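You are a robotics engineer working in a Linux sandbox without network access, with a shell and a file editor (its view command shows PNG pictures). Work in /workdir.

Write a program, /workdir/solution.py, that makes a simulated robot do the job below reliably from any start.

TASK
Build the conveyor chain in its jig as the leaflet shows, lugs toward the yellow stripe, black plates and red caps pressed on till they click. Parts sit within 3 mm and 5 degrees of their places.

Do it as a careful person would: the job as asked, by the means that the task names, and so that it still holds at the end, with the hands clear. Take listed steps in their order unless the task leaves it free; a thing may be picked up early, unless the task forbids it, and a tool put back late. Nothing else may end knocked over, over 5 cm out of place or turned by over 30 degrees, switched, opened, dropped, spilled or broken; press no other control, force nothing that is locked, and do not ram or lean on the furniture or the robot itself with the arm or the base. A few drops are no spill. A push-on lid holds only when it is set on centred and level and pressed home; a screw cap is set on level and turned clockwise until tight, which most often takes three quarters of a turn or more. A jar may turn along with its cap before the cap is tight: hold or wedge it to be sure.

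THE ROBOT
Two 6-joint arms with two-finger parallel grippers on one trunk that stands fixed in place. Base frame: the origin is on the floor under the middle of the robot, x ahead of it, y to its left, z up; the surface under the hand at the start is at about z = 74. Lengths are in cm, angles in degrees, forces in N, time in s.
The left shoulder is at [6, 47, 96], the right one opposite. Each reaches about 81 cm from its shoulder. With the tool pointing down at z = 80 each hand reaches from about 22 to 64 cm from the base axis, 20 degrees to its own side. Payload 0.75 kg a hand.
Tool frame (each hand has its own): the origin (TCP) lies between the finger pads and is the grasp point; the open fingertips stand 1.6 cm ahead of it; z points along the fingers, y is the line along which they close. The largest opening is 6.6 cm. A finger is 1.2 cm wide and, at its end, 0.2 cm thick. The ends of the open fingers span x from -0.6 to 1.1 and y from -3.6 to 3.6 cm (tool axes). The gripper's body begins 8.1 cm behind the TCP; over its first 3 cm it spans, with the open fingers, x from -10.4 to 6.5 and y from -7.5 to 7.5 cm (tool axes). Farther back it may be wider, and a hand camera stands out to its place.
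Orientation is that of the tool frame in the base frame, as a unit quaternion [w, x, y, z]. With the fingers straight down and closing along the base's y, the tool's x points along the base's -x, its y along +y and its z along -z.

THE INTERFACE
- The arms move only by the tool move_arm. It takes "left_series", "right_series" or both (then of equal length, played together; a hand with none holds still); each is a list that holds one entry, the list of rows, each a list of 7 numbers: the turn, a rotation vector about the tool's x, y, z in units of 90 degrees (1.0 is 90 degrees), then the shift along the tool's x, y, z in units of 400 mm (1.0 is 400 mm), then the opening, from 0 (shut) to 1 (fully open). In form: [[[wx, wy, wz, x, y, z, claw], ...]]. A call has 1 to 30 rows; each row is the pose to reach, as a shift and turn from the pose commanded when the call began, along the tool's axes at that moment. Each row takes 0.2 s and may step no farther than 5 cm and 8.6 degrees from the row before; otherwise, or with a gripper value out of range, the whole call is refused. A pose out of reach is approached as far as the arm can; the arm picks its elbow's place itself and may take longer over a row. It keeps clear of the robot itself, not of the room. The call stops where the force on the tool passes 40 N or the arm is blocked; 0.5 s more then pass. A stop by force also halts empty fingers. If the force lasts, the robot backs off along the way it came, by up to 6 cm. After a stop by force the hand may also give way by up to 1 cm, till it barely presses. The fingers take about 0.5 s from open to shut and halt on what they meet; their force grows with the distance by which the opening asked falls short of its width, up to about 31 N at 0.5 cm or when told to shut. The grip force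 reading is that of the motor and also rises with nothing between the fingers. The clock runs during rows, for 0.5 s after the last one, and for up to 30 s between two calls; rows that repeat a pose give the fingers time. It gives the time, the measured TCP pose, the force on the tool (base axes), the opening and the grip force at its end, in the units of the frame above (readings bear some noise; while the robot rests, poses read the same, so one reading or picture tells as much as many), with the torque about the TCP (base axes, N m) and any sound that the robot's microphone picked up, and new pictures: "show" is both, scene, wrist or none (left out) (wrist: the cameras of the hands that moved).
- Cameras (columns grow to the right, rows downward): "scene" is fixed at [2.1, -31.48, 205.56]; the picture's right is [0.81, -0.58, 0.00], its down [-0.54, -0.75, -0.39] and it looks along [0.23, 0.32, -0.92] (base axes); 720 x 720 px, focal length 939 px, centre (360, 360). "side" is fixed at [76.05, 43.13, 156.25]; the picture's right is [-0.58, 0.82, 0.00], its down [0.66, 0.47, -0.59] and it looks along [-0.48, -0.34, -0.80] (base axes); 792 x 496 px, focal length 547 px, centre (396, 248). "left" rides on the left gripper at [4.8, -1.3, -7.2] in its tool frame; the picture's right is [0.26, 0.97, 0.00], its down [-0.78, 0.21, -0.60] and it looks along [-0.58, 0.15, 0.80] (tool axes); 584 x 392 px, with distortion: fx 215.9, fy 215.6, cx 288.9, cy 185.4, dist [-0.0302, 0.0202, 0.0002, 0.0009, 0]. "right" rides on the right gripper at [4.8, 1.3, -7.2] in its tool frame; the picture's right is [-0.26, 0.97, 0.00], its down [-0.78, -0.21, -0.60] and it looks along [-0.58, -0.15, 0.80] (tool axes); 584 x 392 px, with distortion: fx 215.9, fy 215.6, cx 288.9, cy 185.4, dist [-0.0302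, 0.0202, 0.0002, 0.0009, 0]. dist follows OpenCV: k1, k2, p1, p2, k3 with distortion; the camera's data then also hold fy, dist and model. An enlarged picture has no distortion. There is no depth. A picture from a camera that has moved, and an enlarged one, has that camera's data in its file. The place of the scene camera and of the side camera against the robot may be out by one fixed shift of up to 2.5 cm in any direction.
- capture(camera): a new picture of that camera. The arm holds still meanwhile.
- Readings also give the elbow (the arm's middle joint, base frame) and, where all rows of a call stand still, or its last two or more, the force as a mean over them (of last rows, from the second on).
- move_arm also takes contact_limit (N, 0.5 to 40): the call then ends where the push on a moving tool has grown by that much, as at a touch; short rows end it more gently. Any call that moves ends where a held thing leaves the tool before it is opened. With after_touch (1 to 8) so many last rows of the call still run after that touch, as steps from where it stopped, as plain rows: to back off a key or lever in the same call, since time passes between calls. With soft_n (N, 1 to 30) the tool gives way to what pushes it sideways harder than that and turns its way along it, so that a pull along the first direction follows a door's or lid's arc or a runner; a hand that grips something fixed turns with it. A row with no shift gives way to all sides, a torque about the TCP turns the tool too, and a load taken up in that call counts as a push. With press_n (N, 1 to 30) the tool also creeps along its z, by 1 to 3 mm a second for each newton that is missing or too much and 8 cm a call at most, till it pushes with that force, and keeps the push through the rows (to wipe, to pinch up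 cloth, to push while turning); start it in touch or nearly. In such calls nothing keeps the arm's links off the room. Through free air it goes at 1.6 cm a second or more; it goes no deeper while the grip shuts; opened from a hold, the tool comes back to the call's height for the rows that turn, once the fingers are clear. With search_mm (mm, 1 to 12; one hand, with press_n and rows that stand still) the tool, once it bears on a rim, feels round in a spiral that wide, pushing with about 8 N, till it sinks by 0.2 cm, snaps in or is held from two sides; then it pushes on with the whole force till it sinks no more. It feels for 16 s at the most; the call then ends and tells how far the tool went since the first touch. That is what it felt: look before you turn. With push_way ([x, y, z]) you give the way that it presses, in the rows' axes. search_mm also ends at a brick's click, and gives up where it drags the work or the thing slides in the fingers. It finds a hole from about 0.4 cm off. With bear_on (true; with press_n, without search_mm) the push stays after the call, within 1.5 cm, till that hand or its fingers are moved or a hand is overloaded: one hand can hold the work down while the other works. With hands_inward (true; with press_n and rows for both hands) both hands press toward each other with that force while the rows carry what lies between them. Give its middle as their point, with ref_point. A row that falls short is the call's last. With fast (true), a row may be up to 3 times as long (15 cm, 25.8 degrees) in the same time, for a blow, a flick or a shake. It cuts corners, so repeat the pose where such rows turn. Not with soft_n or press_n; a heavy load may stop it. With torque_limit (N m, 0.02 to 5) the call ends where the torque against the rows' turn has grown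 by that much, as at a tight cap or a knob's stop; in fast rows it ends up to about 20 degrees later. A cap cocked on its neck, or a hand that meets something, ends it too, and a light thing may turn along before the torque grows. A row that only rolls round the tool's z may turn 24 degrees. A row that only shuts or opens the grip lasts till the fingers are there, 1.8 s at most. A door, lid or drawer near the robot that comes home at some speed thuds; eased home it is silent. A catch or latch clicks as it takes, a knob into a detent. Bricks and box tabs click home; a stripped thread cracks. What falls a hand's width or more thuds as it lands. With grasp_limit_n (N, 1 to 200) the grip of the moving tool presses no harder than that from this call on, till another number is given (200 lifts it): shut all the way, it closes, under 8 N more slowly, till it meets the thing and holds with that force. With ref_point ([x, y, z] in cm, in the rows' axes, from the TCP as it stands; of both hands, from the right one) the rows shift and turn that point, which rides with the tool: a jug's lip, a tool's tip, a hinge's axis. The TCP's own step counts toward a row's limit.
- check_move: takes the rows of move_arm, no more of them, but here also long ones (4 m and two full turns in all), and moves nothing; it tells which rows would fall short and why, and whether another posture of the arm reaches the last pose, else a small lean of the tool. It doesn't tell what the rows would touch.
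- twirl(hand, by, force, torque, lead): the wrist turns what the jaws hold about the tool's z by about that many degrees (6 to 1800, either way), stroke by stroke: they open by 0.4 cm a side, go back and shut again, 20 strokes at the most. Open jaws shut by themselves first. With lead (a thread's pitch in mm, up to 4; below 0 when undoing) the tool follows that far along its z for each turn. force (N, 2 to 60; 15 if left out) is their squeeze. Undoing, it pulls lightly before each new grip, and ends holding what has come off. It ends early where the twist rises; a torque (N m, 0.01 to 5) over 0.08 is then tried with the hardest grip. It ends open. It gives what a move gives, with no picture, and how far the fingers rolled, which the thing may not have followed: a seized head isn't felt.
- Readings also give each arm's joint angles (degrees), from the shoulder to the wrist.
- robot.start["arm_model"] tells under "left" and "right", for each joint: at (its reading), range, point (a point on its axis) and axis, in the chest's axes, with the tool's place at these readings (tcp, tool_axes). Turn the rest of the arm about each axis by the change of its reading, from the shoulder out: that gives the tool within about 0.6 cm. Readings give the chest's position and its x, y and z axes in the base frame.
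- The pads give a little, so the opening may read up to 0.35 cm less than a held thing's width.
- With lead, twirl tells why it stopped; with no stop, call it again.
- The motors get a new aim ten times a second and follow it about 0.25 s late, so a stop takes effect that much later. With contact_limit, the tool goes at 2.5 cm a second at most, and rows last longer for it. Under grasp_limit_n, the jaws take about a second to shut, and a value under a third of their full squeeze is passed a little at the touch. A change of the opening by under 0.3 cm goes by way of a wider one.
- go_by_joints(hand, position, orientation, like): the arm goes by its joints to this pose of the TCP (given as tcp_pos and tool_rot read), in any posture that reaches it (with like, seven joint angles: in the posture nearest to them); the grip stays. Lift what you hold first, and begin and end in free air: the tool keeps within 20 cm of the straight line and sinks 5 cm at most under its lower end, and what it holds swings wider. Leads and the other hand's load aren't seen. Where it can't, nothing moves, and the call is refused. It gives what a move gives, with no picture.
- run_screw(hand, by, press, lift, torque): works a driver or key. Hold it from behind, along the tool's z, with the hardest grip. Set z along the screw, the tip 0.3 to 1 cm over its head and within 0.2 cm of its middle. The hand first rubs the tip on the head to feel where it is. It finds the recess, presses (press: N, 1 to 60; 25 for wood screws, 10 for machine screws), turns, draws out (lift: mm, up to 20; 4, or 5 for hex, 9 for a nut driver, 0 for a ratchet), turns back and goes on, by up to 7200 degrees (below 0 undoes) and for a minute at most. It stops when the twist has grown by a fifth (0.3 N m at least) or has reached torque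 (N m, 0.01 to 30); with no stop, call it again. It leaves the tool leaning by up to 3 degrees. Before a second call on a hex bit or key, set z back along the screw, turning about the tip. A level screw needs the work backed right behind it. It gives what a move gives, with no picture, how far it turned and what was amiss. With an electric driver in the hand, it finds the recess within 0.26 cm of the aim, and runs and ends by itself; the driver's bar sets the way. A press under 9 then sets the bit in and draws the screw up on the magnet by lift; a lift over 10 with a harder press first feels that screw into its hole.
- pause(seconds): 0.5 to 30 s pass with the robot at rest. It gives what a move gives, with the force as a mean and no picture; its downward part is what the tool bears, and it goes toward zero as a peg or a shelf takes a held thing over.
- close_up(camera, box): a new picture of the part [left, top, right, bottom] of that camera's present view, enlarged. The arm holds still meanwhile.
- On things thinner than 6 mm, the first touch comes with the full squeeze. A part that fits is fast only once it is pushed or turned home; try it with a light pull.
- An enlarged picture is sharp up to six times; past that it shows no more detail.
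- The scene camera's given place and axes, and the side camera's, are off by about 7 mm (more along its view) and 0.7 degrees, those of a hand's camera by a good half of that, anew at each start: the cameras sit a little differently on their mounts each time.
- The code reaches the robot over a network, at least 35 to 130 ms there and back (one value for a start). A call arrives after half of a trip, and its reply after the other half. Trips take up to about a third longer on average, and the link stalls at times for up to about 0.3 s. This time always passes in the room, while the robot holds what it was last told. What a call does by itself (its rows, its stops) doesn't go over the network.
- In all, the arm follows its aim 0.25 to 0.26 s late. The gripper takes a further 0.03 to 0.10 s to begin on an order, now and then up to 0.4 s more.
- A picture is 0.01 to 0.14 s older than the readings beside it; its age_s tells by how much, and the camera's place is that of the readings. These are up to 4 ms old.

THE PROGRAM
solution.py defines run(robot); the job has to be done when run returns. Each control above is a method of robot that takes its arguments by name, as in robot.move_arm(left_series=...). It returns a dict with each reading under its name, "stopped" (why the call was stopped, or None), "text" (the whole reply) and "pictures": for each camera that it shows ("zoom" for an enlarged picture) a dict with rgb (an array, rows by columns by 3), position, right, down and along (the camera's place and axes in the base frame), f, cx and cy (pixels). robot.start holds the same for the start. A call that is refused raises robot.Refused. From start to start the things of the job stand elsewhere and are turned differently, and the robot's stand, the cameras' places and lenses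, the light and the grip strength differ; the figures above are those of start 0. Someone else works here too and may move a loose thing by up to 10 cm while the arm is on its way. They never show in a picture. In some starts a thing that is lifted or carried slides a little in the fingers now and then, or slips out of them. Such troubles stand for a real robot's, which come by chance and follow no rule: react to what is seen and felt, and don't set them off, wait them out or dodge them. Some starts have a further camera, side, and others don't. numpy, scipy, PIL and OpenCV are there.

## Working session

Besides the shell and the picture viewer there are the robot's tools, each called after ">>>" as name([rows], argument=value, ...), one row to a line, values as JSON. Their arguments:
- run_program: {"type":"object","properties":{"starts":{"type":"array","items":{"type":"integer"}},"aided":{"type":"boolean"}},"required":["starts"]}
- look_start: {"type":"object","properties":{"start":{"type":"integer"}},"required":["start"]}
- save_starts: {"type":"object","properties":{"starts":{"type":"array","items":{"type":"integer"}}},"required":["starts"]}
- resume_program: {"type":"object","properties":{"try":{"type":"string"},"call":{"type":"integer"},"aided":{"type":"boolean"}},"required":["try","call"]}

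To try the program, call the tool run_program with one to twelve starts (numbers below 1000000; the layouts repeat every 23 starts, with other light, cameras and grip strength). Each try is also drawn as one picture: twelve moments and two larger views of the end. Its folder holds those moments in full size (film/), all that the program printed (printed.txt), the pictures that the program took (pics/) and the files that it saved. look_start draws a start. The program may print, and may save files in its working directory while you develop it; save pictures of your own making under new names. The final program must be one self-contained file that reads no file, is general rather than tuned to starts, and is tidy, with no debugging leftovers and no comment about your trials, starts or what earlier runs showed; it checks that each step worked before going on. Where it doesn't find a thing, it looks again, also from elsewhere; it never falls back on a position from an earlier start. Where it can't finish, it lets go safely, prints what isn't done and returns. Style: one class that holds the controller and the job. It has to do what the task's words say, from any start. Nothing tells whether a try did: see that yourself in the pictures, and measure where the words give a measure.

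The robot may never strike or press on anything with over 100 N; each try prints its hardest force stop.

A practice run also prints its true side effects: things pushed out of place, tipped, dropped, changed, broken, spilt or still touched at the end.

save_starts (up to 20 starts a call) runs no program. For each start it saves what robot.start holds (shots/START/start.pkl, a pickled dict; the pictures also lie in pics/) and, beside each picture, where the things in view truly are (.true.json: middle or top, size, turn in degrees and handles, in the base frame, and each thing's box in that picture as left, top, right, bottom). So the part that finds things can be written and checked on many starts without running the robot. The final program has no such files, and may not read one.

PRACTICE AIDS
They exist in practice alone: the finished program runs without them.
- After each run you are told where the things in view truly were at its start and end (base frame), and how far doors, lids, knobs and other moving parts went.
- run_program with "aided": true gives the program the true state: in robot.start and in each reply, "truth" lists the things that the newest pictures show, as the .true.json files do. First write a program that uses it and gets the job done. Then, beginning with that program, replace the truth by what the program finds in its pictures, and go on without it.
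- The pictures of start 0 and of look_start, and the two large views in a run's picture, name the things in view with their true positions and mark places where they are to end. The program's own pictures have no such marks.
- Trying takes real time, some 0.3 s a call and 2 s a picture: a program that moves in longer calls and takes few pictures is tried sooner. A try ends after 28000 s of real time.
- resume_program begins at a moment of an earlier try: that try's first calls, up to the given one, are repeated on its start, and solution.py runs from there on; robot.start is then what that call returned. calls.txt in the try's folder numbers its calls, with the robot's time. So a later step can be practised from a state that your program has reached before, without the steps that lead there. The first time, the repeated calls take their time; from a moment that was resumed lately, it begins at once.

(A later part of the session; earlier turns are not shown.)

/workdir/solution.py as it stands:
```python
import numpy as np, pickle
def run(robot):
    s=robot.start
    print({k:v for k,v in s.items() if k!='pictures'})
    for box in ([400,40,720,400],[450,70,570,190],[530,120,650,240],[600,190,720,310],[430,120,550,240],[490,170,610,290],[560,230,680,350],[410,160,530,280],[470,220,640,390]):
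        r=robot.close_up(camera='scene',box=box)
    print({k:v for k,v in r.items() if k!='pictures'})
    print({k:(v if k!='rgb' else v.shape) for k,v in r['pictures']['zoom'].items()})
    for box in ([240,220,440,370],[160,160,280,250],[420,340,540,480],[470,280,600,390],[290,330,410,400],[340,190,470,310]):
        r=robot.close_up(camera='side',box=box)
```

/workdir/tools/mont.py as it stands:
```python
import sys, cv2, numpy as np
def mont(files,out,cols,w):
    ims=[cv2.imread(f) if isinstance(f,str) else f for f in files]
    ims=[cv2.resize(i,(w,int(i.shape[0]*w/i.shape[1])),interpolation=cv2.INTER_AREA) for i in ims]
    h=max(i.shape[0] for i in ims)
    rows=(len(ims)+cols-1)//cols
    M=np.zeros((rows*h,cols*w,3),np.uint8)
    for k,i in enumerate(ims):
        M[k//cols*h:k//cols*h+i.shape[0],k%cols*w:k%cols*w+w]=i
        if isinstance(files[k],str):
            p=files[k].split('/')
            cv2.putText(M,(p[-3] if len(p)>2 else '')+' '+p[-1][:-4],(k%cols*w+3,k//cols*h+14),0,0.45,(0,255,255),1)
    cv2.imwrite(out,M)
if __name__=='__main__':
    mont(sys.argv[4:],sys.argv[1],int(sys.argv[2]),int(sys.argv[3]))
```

View /workdir/tmp/a.jpg

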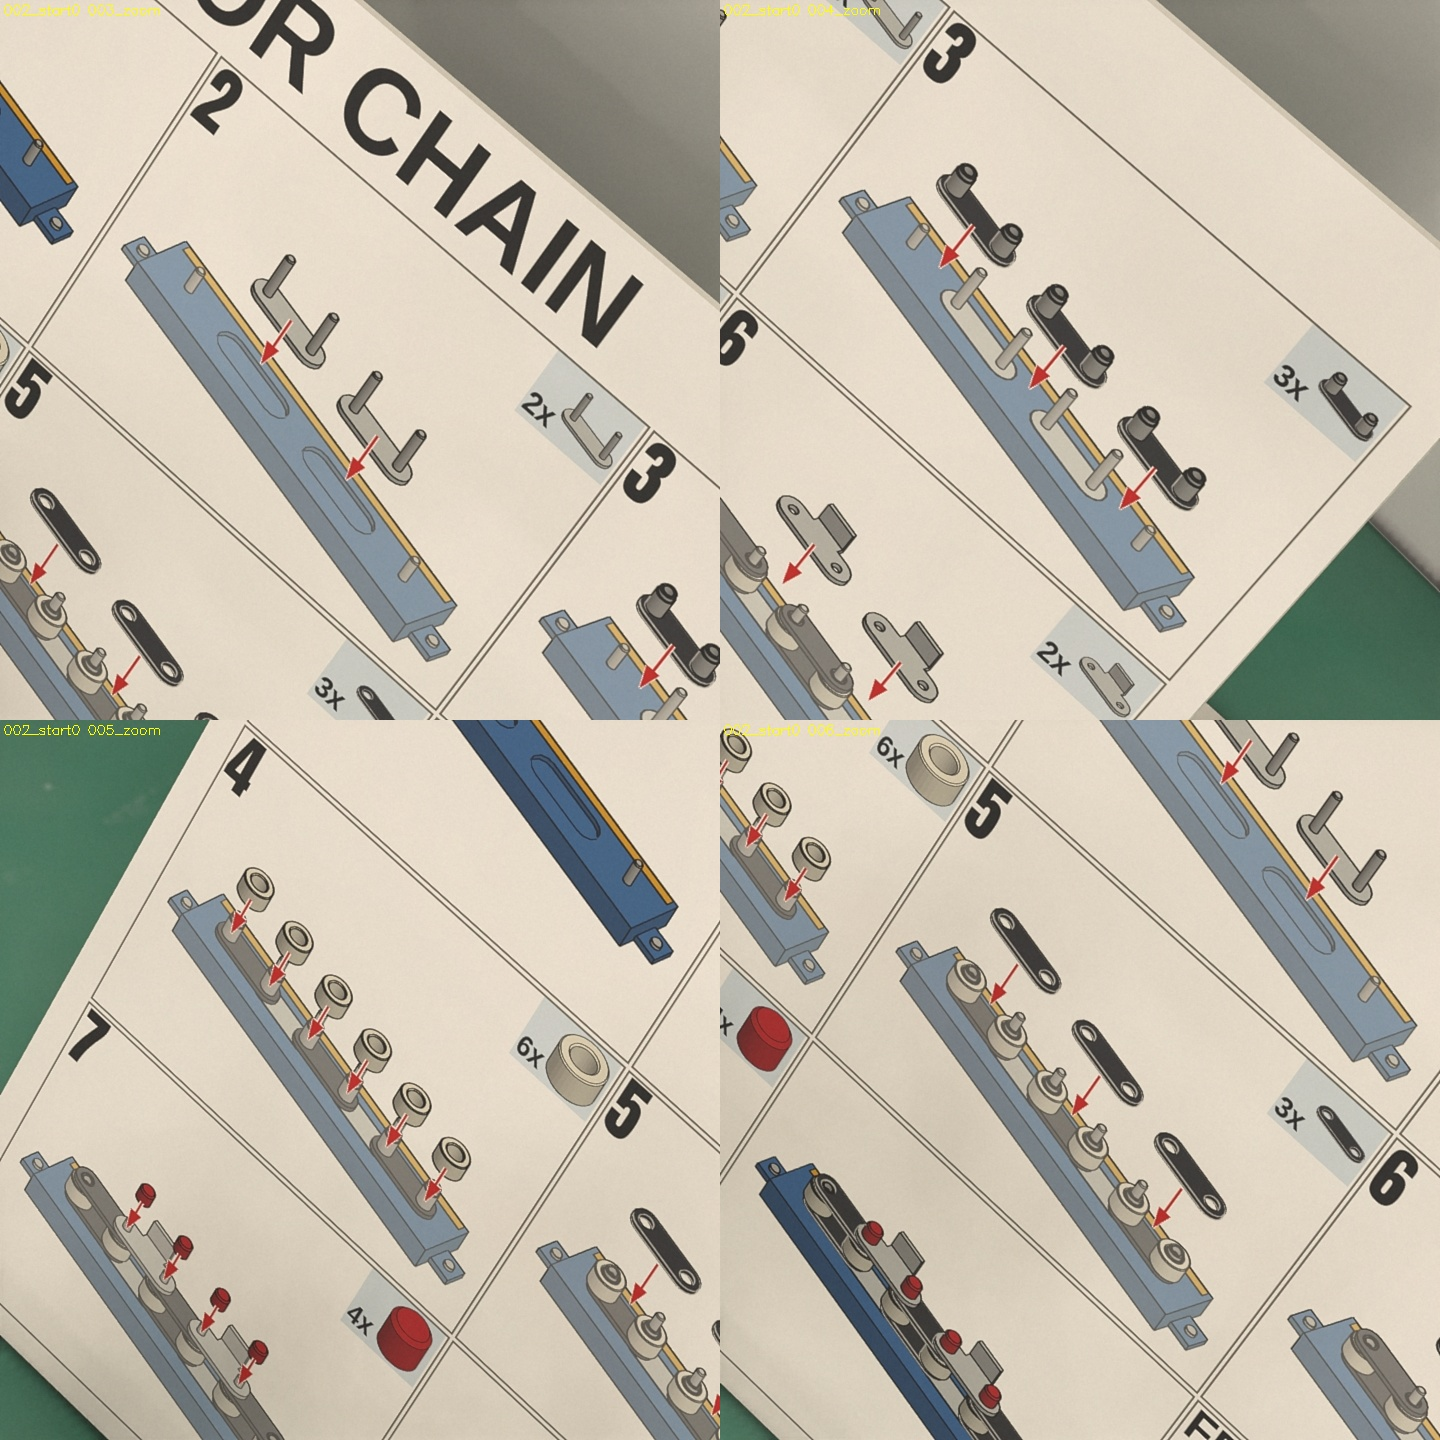

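View /workdir/tmp/b.jpg

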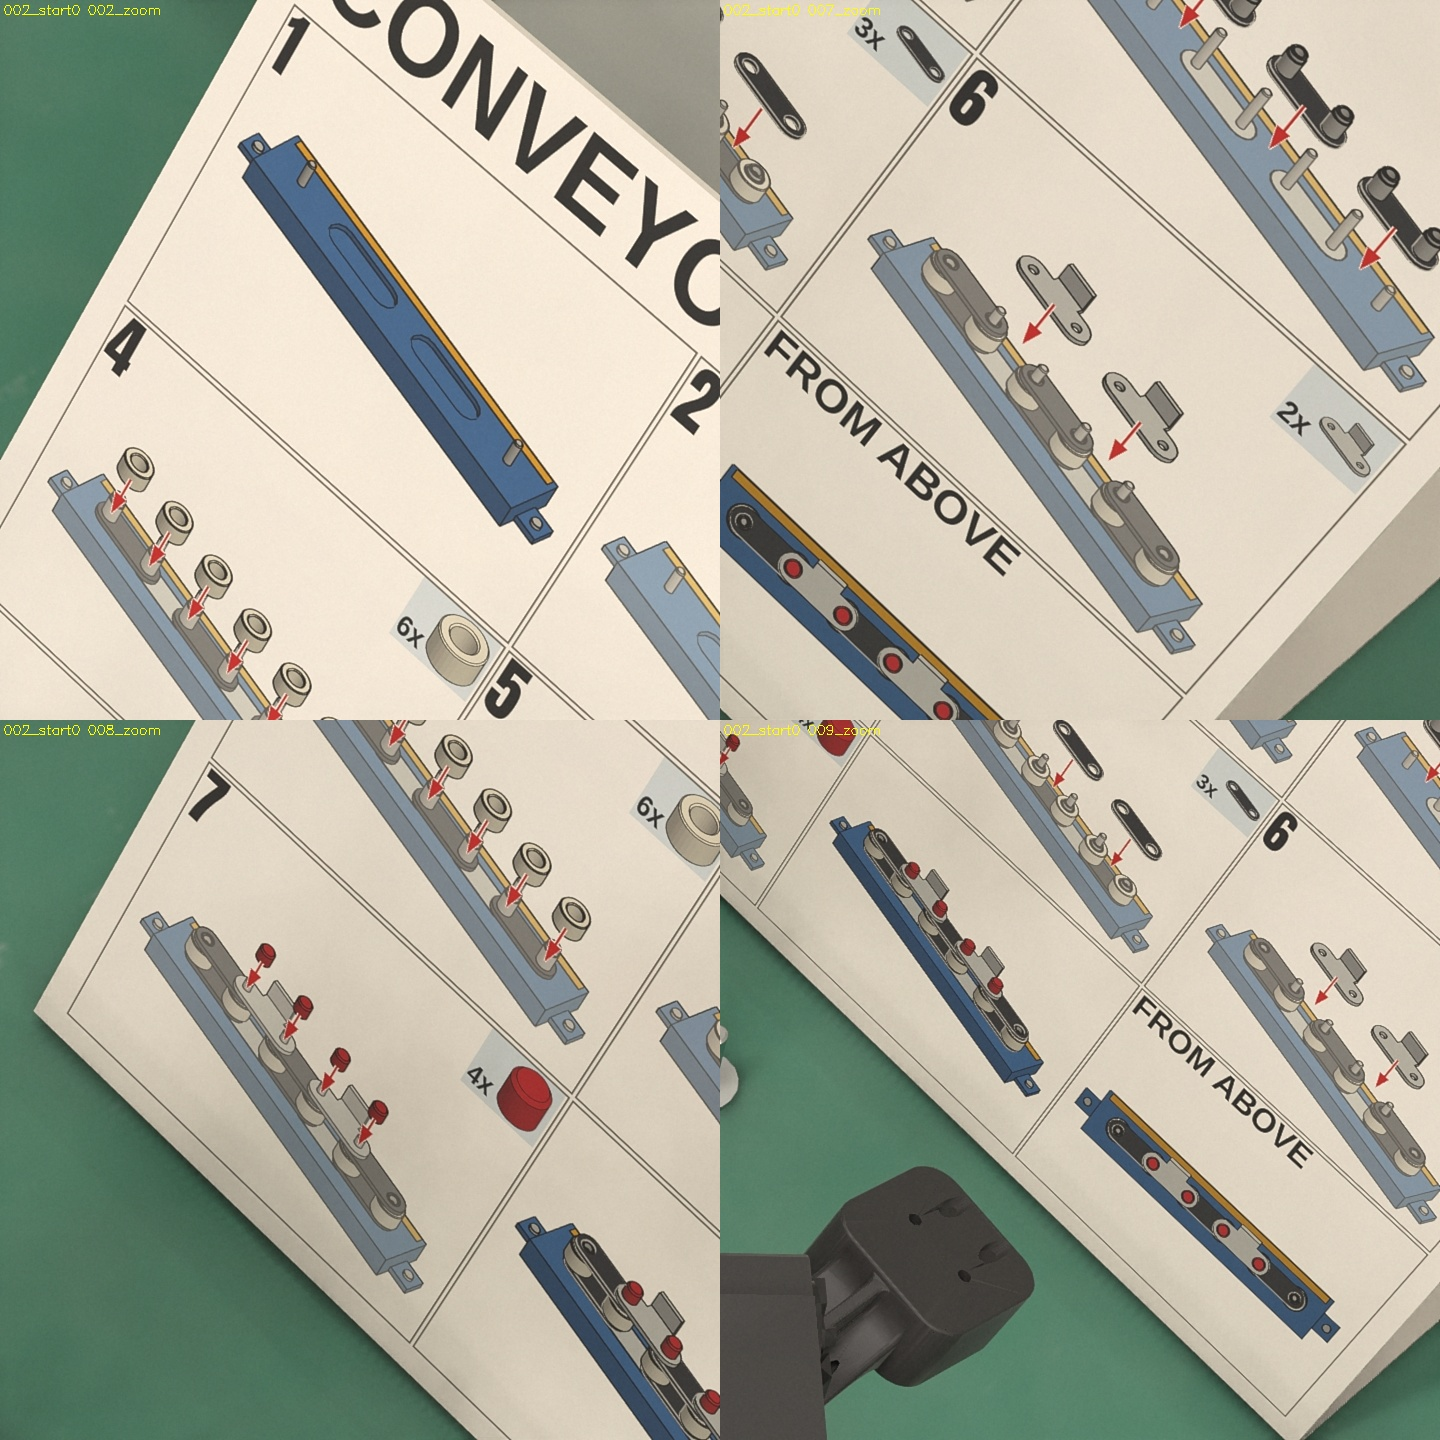

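View /workdir/tmp/c.jpg

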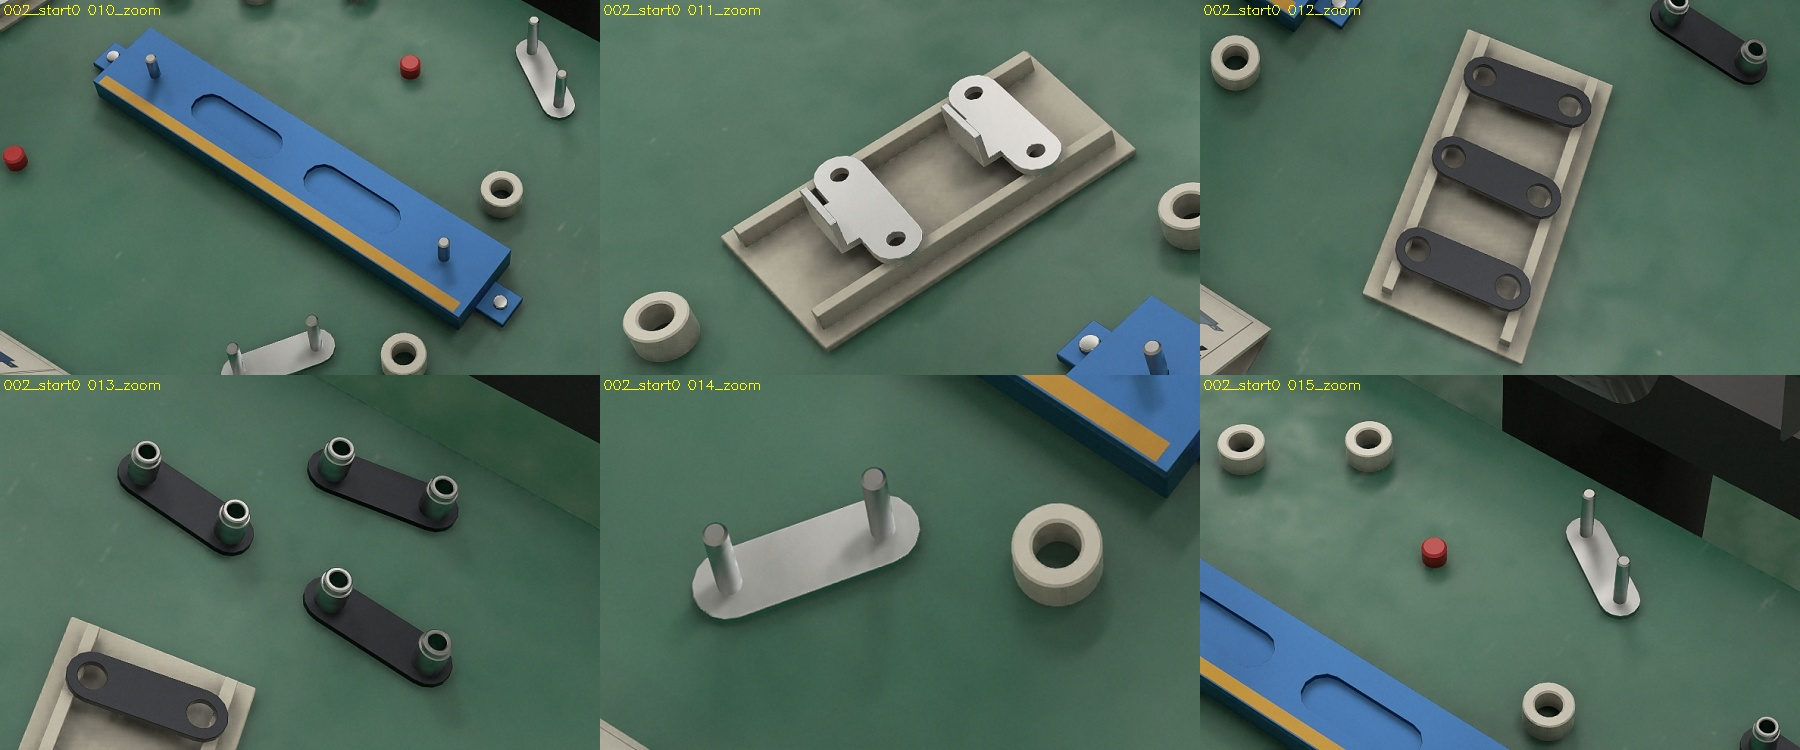

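```bash
cd /workdir; python3 tools/mont.py tmp/a.jpg 4 480 $(for i in 1 2 3 4 5 6 7 8 9 10 11 12; do echo shots/$i/pics/000_scene.png; done); python3 - <<'E'
import pickle,numpy as np,collections
P=collections.defaultdict(list)
for i in range(20):
    s=pickle.load(open(f'shots/{i}/start.pkl','rb'))
    import json,glob
    th={}
    for f in glob.glob(f'shots/{i}/pics/*.true.json'):
        for t in json.load(open(f))['things']: th[(t['name'],tuple(t.get('centre',[0])))]=t
    c=collections.Counter(k[0] for k in th)
    p=s['pictures']
    print(i,s['left_tcp_pos'],s['right_tcp_pos'],s['chest position'],s['arm_model']['left']['point'][1],p['scene']['position'],p['scene']['f'],p['scene']['rgb'].shape[:2],p['side']['position'] if 'side' in p else None,p['left']['f'],p['left']['rgb'].shape[:2], sum(c.values()))
    for k,t in th.items(): P[k[0]].append(t['centre']+t['size']+[t['yaw']])
np.set_printoptions(suppress=True,linewidth=200)
for k,v in P.items():
    v=np.array(v);print(k,len(v),v.min(0),v.max(0))
E
python3 -c "import scipy,cv2,numpy,sys;print(scipy.__version__,cv2.__version__,numpy.__version__,sys.version)"; pip list 2>/dev/null | head -50
```

```text
0 [34.63, 23.32, 105.11] [34.36, -7.66, 96.32] [-0.02, 0.0, 96.01] [6.0, 47.0, 0.0] [  2.1  -31.48 205.56] 939.0 (720, 720) [ 76.05  43.13 156.25] 215.9 (392, 584) 16
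1 [29.14, 35.46, 109.51] [28.73, 2.04, 96.2] [-0.01, 0.0, 96.01] [6.0, 47.0, 0.0] [  7.43 -17.74 212.24] 829.3 (720, 720) [ 62.75 -46.99 166.43] 215.9 (392, 584) 16
2 [31.47, 16.18, 108.14] [34.22, -8.26, 98.63] [0.01, 0.0, 95.99] [6.0, 47.0, 0.0] [ 74.37 -28.9  163.71] 656.2 (720, 720) [ -4.   -28.04 163.83] 215.9 (392, 584) 16
3 [33.85, 24.46, 104.17] [28.17, -6.05, 106.23] [-0.0, -0.0, 96.01] [6.0, 47.0, 0.0] [ 59.66   2.77 182.06] 683.2 (720, 720) [ 29.4  -68.04 147.53] 215.9 (392, 584) 16
4 [27.85, 7.73, 105.11] [39.8, -25.67, 104.36] [0.03, -0.0, 96.0] [6.0, 47.0, 0.0] [ 37.91  30.3  178.83] 637.6 (720, 720) [ 27.55 -88.58 176.15] 215.9 (392, 584) 16
5 [33.59, 24.9, 107.07] [35.16, -1.29, 96.19] [-0.01, -0.0, 95.99] [6.0, 47.0, 0.0] [ 68.85 -87.09 155.45] 989.1 (720, 720) [ -27.3  -112.13  176.04] 215.9 (392, 584) 16
6 [41.56, 35.82, 107.02] [35.21, -0.17, 96.14] [0.0, 0.01, 96.0] [6.0, 47.0, 0.0] [ 59.67   5.78 217.64] 850.5 (720, 720) [-26.44 -75.4  154.89] 215.9 (392, 584) 16
7 [34.4, 23.62, 107.46] [34.83, -5.23, 96.19] [0.0, -0.0, 95.99] [6.0, 47.0, 0.0] [ 14.8   -1.01 179.82] 676.0 (720, 720) [-10.64 -54.19 190.1 ] 215.9 (392, 584) 16
8 [42.04, 34.2, 101.74] [35.23, 0.04, 96.12] [-0.01, -0.01, 96.0] [6.0, 47.0, 0.0] [-1.0000e-01 -1.5220e+01  2.1218e+02] 915.5 (720, 720) [ 71.54 -36.58 161.76] 215.9 (392, 584) 16
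9 [35.15, 22.56, 107.88] [34.26, -8.18, 101.62] [-0.0, 0.01, 96.0] [6.0, 47.0, 0.0] [ 18.22 -77.43 126.38] 831.4 (720, 720) [-17.68 -77.51 176.29] 215.9 (392, 584) 16
10 [42.42, 36.49, 102.99] [28.39, -5.46, 105.79] [-0.0, 0.01, 96.0] [6.0, 47.0, 0.0] [ 20.89  -5.01 182.45] 711.6 (720, 720) [ 15.46 -64.06 141.93] 215.9 (392, 584) 16
11 [33.9, 24.37, 108.25] [28.42, -4.71, 105.89] [0.01, 0.01, 95.99] [6.0, 47.0, 0.0] [ 11.32 -10.43 180.38] 600.6 (720, 720) [ 33.85 -73.97 139.08] 215.9 (392, 584) 16
12 [33.09, 35.1, 100.52] [35.0, -3.57, 96.24] [0.0, -0.0, 96.0] [6.0, 47.0, 0.0] [ 72.4  -36.76 157.57] 646.0 (720, 720) [-20.66 -87.6  212.17] 215.9 (392, 584) 16
13 [36.86, 19.46, 100.64] [34.81, -5.24, 98.35] [0.0, 0.01, 95.99] [6.0, 47.0, 0.0] [ 44.11  20.86 213.47] 989.1 (720, 720) [-22.1  -67.52 221.61] 215.9 (392, 584) 16
14 [30.43, 18.03, 107.01] [27.86, -7.5, 106.79] [0.01, -0.01, 95.99] [6.0, 47.0, 0.0] [ 69.33  38.23 211.57] 854.2 (720, 720) [ 13.79 -68.43 139.1 ] 215.9 (392, 584) 16
15 [32.54, 29.98, 101.09] [35.12, -2.61, 98.85] [-0.01, -0.0, 96.0] [6.0, 47.0, 0.0] [ -5.04  31.76 210.48] 937.8 (720, 720) [ 73.49 -67.57 140.12] 215.9 (392, 584) 16
16 [32.09, 14.7, 105.55] [36.59, -20.09, 102.86] [-0.0, 0.01, 96.0] [6.0, 47.0, 0.0] [-21.32 -46.15 141.75] 777.6 (720, 720) [ 62.82 -59.18 141.4 ] 215.9 (392, 584) 16
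17 [39.15, 14.25, 96.35] [32.85, -12.86, 99.66] [-0.0, 0.0, 95.99] [6.0, 47.0, 0.0] [ 19.18   8.34 186.11] 612.0 (720, 720) [ 62.3  -61.96 156.86] 215.9 (392, 584) 16
18 [33.23, 31.19, 99.02] [34.37, -7.58, 102.72] [0.02, 0.01, 96.0] [6.0, 47.0, 0.0] [  2.54 -28.61 208.64] 989.1 (720, 720) [ 69.82 -39.91 161.19] 215.9 (392, 584) 16
19 [35.86, 21.41, 106.42] [32.17, -14.5, 100.38] [0.01, 0.01, 96.0] [6.0, 47.0, 0.0] [ 23.84 -21.08 175.86] 699.0 (720, 720) [ 77.41 -49.17 149.12] 215.9 (392, 584) 16
pin link 40 [  21.   -21.    76.1    7.5    2.4    4.1 -176. ] [ 67.1  53.6  76.1   7.5   2.4   4.1 169. ]
lug plate 40 [  30.4  -36.7   75.     7.5    3.4    2.  -166. ] [ 72.3  -2.8  76.4   7.5   3.4   2.  179. ]
bush link 60 [  20.5   19.5   75.2    7.5    2.4    2.4 -131. ] [ 44.4  52.7  75.2   7.5   2.4   2.4 -56. ]
white chain roller 120 [  23.8  -38.    74.8    2.9    2.9    1.6 -177. ] [ 66.2  27.4  74.8   2.9   2.9   1.6 180. ]
red pin cap 60 [  21.9  -39.7   74.6    1.5    1.5    1.2 -178. ] [ 60.7  19.9  74.6   1.5   1.5   1.2 177. ]
1.16.1 4.12.0 2.3.5 3.13.15 (main, Aug  5 2026, 12:25:43) [GCC 15.3.0]
```

View /workdir/tmp/a.jpg

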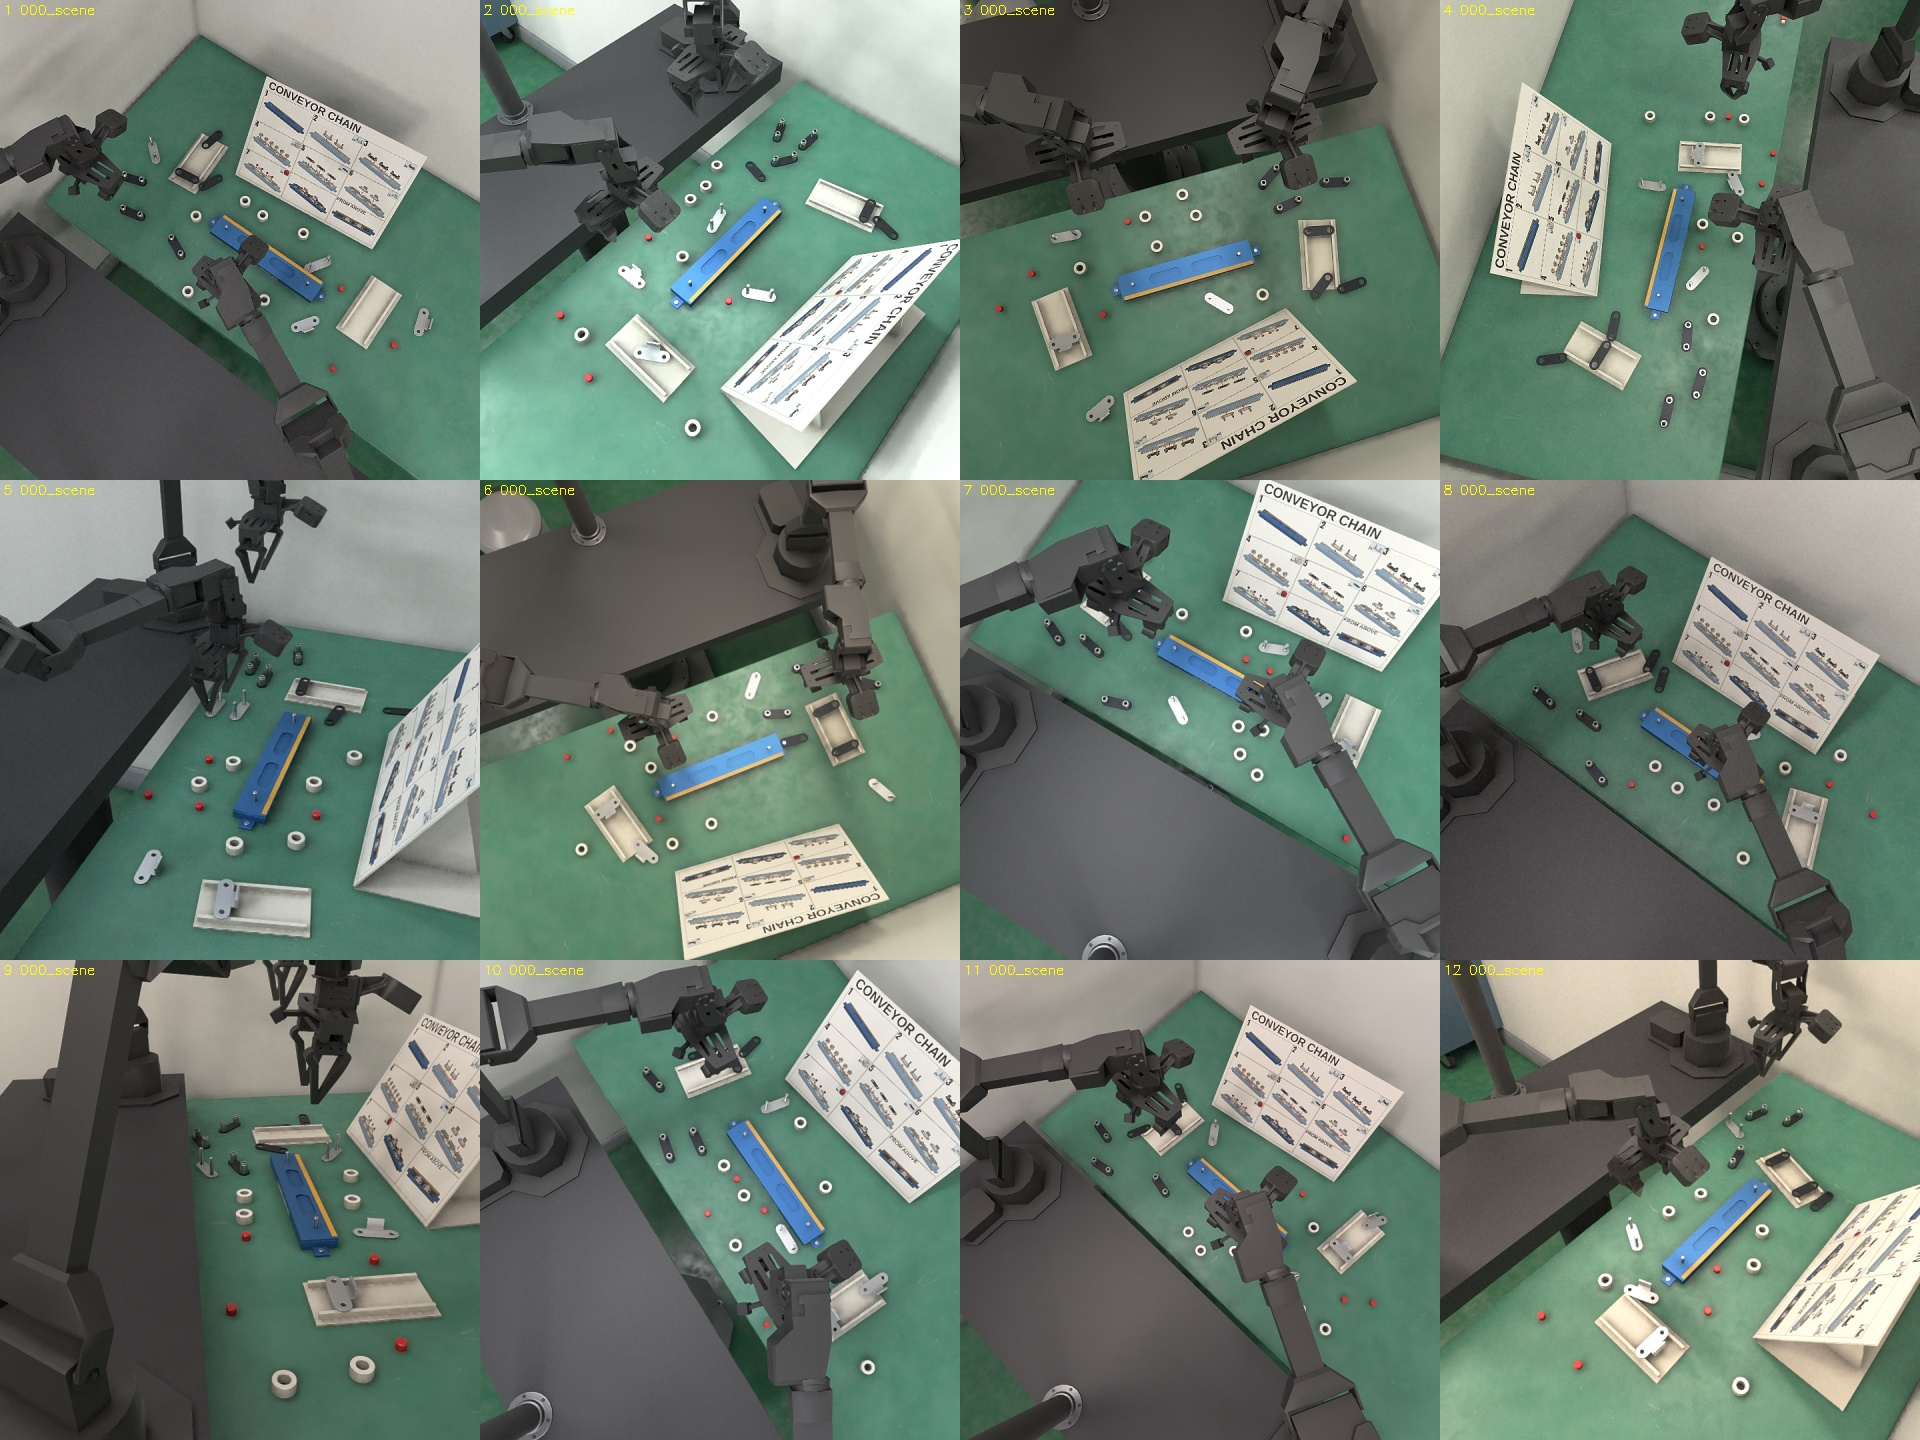

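```bash
cd /workdir; python3 tools/mont.py tmp/a.jpg 4 480 $(for i in 13 14 15 16 17 18 19; do echo shots/$i/pics/000_scene.png; done); python3 - <<'E'
import pickle,numpy as np,collections
for i in range(20):
    import json,glob
    th={}
    for f in glob.glob(f'shots/{i}/pics/*.true.json'):
        for t in json.load(open(f))['things']: th[(t['name'],tuple(t.get('centre',[0])))]=t
    print(i,[(t['name'][:3],t['centre'],t['yaw'],t['tilt']) for t in th.values() if t['name'] in('lug plate','pin link') or t['tilt']])
E
```

```text
0 [('pin', [53.6, 12.6, 76.1], -33.0, 0), ('lug', [35.9, -24.3, 76.4], -100.0, 0), ('pin', [25.2, 14.3, 76.1], 56.0, 0), ('lug', [43.3, -25.7, 76.4], -103.0, 0)]
1 [('pin', [54.2, 48.1, 76.1], 52.0, 0), ('lug', [56.7, -36.7, 75.0], -166.0, 0), ('pin', [53.7, -7.2, 76.1], -32.0, 0), ('lug', [38.7, -13.7, 75.0], 146.0, 0)]
2 [('pin', [54.3, 5.6, 76.1], -150.0, 0), ('lug', [46.2, -18.5, 75.4], 32.0, 0), ('pin', [34.6, 13.8, 76.1], -75.0, 0), ('lug', [30.4, -9.3, 75.0], 2.0, 0)]
3 [('pin', [56.7, 9.9, 76.1], -137.0, 0), ('lug', [72.3, -22.3, 75.0], -66.0, 0), ('pin', [31.2, -21.0, 76.1], 85.0, 0), ('lug', [55.6, -26.5, 76.4], -86.0, 0)]
4 [('pin', [39.0, 10.6, 76.1], -120.0, 0), ('lug', [35.0, -16.3, 75.2], -56.0, 4), ('pin', [56.1, -11.1, 76.1], -176.0, 0), ('lug', [46.3, -22.0, 76.4], -84.0, 0)]
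5 [('pin', [29.5, 25.0, 76.1], -94.0, 0), ('lug', [45.1, -24.8, 76.4], -77.0, 0), ('pin', [24.0, 24.4, 76.1], -93.0, 0), ('lug', [30.8, -21.8, 75.0], -87.0, 0)]
6 [('pin', [67.1, 45.0, 76.1], -152.0, 0), ('lug', [46.9, -20.2, 76.4], -75.0, 0), ('pin', [30.4, 25.0, 76.1], -41.0, 0), ('lug', [60.0, -15.6, 75.3], -152.0, 5)]
7 [('pin', [30.3, 14.5, 76.1], 58.0, 0), ('lug', [41.7, -23.2, 76.4], -86.0, 0), ('pin', [55.1, 2.2, 76.1], 111.0, 0), ('lug', [48.4, -13.0, 75.0], -21.0, 0)]
8 [('pin', [48.5, 53.6, 76.1], 47.0, 0), ('lug', [34.6, -20.5, 75.4], 66.0, 0), ('pin', [52.4, 4.2, 76.1], 137.0, 0), ('lug', [44.8, -17.3, 76.4], -74.0, 0)]
9 [('pin', [21.0, 23.7, 76.1], 110.0, 0), ('lug', [37.2, -19.3, 76.4], -90.0, 0), ('pin', [48.0, 27.8, 76.1], -128.0, 0), ('lug', [47.5, -2.8, 75.0], -14.0, 0)]
10 [('pin', [58.3, 30.5, 76.1], 169.0, 0), ('lug', [39.8, -17.4, 76.4], -89.0, 0), ('pin', [42.0, 2.0, 76.1], 87.0, 0), ('lug', [52.6, -17.3, 75.4], 179.0, 6)]
11 [('pin', [53.4, 23.5, 76.1], 34.0, 0), ('lug', [51.7, -24.3, 76.4], -97.0, 0), ('pin', [36.0, -18.2, 76.1], -37.0, 0), ('lug', [64.2, -25.9, 75.4], -27.0, 7)]
12 [('pin', [24.8, 37.4, 76.1], -19.0, 0), ('lug', [40.2, -13.1, 75.2], 22.0, 6), ('pin', [29.4, -5.0, 76.1], -30.0, 0), ('lug', [49.7, -19.4, 76.4], -93.0, 0)]
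13 [('pin', [59.9, 21.5, 76.1], -172.0, 0), ('lug', [48.1, -25.1, 76.4], -84.0, 0), ('pin', [35.3, -15.3, 76.1], 103.0, 0), ('lug', [55.6, -24.4, 76.4], -87.0, 0)]
14 [('pin', [38.2, 20.7, 76.1], 38.0, 0), ('lug', [44.5, -20.5, 75.4], -62.0, 0), ('pin', [59.8, 6.6, 76.1], -125.0, 0), ('lug', [55.0, -23.3, 76.4], -103.0, 0)]
15 [('pin', [62.8, 44.2, 76.1], 95.0, 0), ('lug', [44.6, -21.7, 75.2], -107.0, 4), ('pin', [60.6, 4.1, 76.1], -73.0, 0), ('lug', [49.2, -36.0, 75.2], 56.0, 4)]
16 [('pin', [27.7, 5.6, 76.1], -32.0, 0), ('lug', [43.6, -18.5, 75.4], -5.0, 0), ('pin', [50.8, 20.6, 76.1], 84.0, 0), ('lug', [54.7, -16.0, 76.4], -83.0, 0)]
17 [('pin', [58.2, 17.9, 76.1], 66.0, 0), ('lug', [42.2, -24.9, 75.4], -2.0, 6), ('pin', [29.3, 11.1, 76.1], 92.0, 0), ('lug', [64.0, -33.6, 75.0], 51.0, 0)]
18 [('pin', [53.7, 16.8, 76.1], -67.0, 0), ('lug', [59.7, -21.2, 75.0], 82.0, 0), ('pin', [54.5, 7.0, 76.1], 107.0, 0), ('lug', [36.3, -16.0, 75.2], -94.0, 8)]
19 [('pin', [29.7, 25.8, 76.1], -126.0, 0), ('lug', [54.3, -24.2, 76.4], -89.0, 0), ('pin', [33.8, -1.7, 76.1], 120.0, 0), ('lug', [61.8, -24.1, 76.4], -92.0, 0)]
```

View /workdir/tmp/a.jpg

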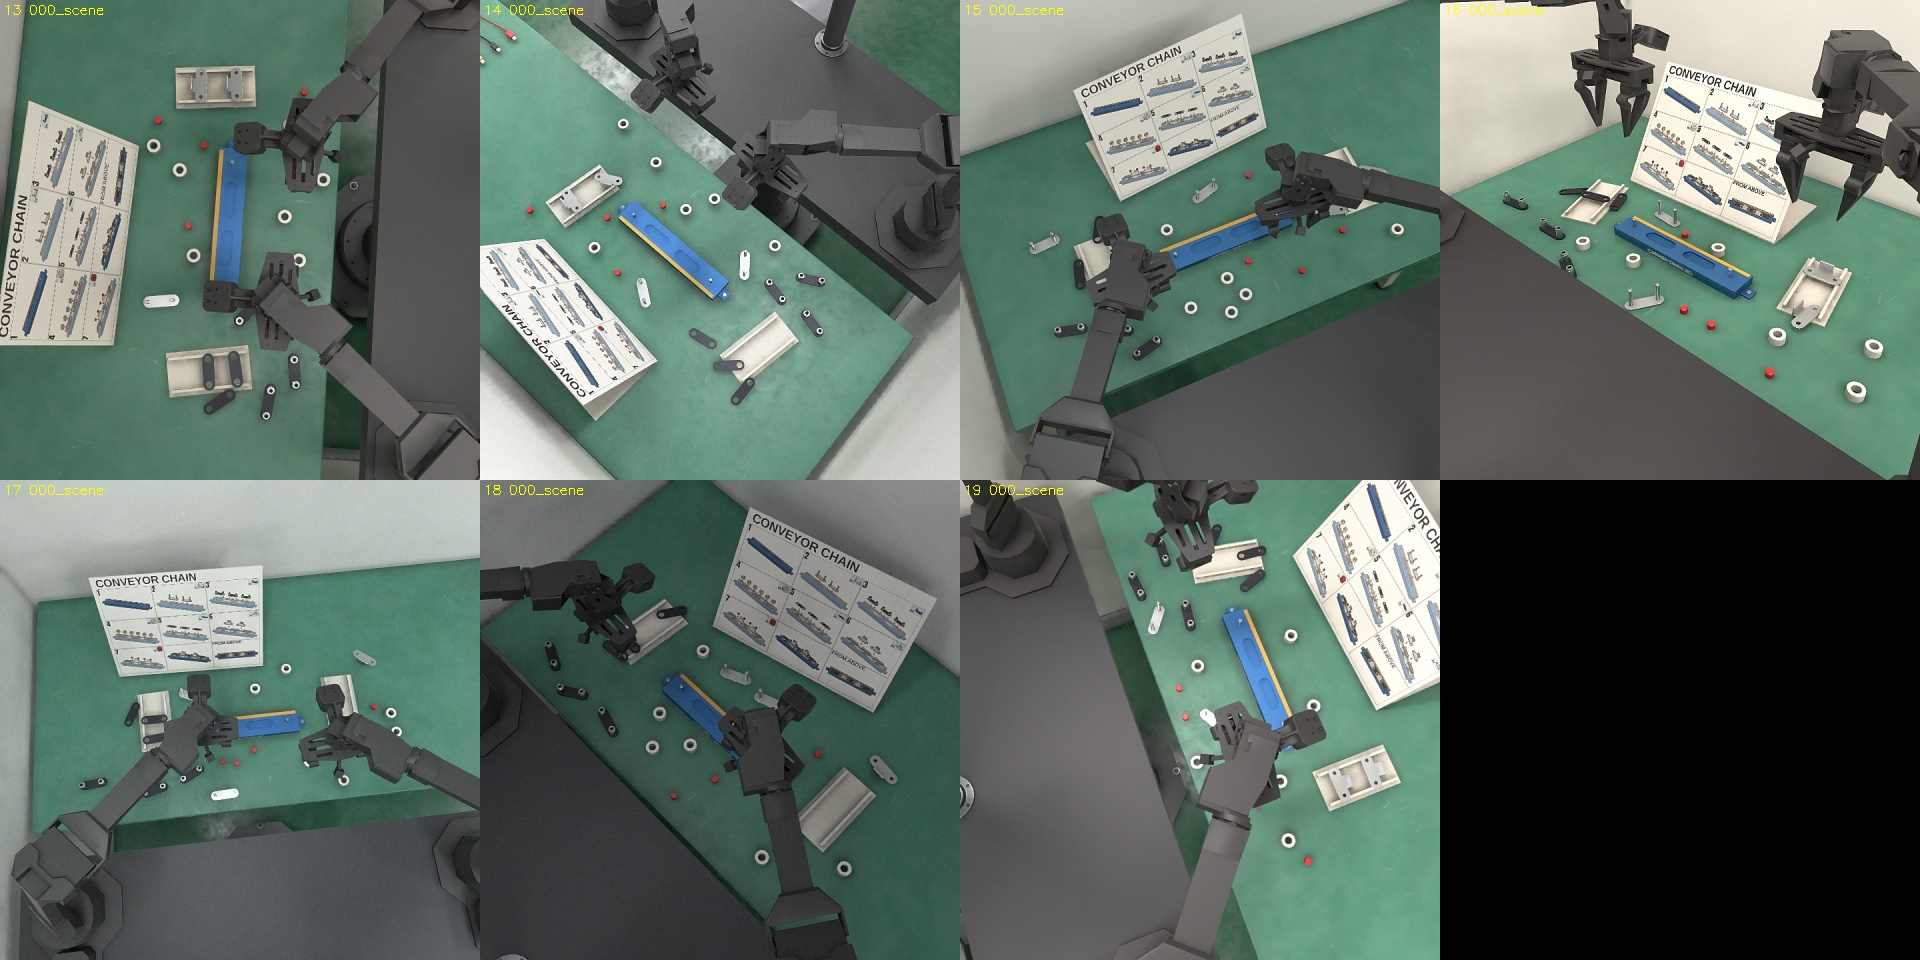

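```bash
cd /workdir
cat > tools/exlib.py <<'E'
import numpy as np, pickle, time
from scipy.spatial.transform import Rotation as Ro
def Rq(q): return Ro.from_quat([q[1],q[2],q[3],q[0]]).as_matrix()
def down(yaw): return Ro.from_euler('z',yaw,degrees=True).as_matrix()@np.diag([-1.,1,-1])
LOG=[]
class Arm:
    def __init__(s,robot,side):
        s.r=robot;s.side=side;s.last=robot.start
        s.p=np.array(robot.start[side+'_tcp_pos'],float);s.R=Rq(robot.start[side+'_tool_rot']);s.g=1.0
    def meas(s): return np.array(s.last[s.side+'_tcp_pos']),Rq(s.last[s.side+'_tool_rot'])
    def go(s,p=None,R=None,g=None,n=1,hold=0,tag='',**kw):
        p=s.p if p is None else np.array(p,float);R=s.R if R is None else R;g=s.g if g is None else g
        d=s.R.T@(p-s.p);w=Ro.from_matrix(s.R.T@R).as_rotvec(degrees=True)
        n=int(max(n,np.ceil(np.linalg.norm(d)/3.5),np.ceil(np.linalg.norm(w)/8)))
        rows=[[*(w*k/n/90),*(d*k/n/40),g] for k in range(1,n+1)];rows+=[rows[-1]]*hold
        rows=[[float(x) for x in r] for r in rows]
        t=time.time()
        r=s.r.move_arm(**{s.side+'_series':[rows]},**kw)
        s.p,s.R,s.g,s.last=p,R,g,r
        mp,mR=s.meas()
        LOG.append(dict(side=s.side,p=p,R=R,g=g,tag=tag,r={k:v for k,v in r.items() if k!='pictures'}))
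        print(tag,s.side[0],'cmd',p.round(2),'err',(mp-p).round(2),Ro.from_matrix(mR@R.T).as_rotvec(degrees=True).round(2),'F',r[s.side+'_wrist_force'],'w',r[s.side+'_grip_width'],r['stopped'],'%.1fs'%(time.time()-t))
        return r
    def zoom(s,box=(0,0,584,392),tag='',cam=None):
        t=time.time()
        r=s.r.close_up(camera=cam or s.side,box=list(box));z=r['pictures']['zoom']
        LOG.append(dict(side=s.side,tag=tag,pic={k:v for k,v in z.items() if k!='rgb'},truth=r.get('truth')))
        print('   zoom',box,z['rgb'].shape,z['f'],z['cx'],z['cy'],'%.1fs'%(time.time()-t))
        return z
def save(): pickle.dump(LOG,open('log.pkl','wb'))
np.set_printoptions(suppress=True,linewidth=200)
E
cat tools/exlib.py - > solution.py <<'E'
def run(robot):
    L=Arm(robot,'left');R=Arm(robot,'right')
    R.go([25,-45,105],down(0))
    L.go([42,8,90],down(-100),show='wrist')
    print(L.last['text'])
    L.go(hold=3,tag='hold');L.go(hold=10,tag='hold')
    L.zoom();L.zoom((192,40,392,240));L.zoom((100,0,480,260))
    L.go([42,8,84],show='both');L.zoom()
    for ax in range(3):
        for d in [1]*8+[-1]*12+[1]*4:
            L.go(L.p+np.eye(3)[ax]*d*0.1,tag='step')
    for g in (0.5,0.36,0.2,0.0):
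        L.go(g=g,hold=2);L.zoom()
    L.zoom((340,220,460,340),cam='side')
    save()
E
```

```text
(no output)
```

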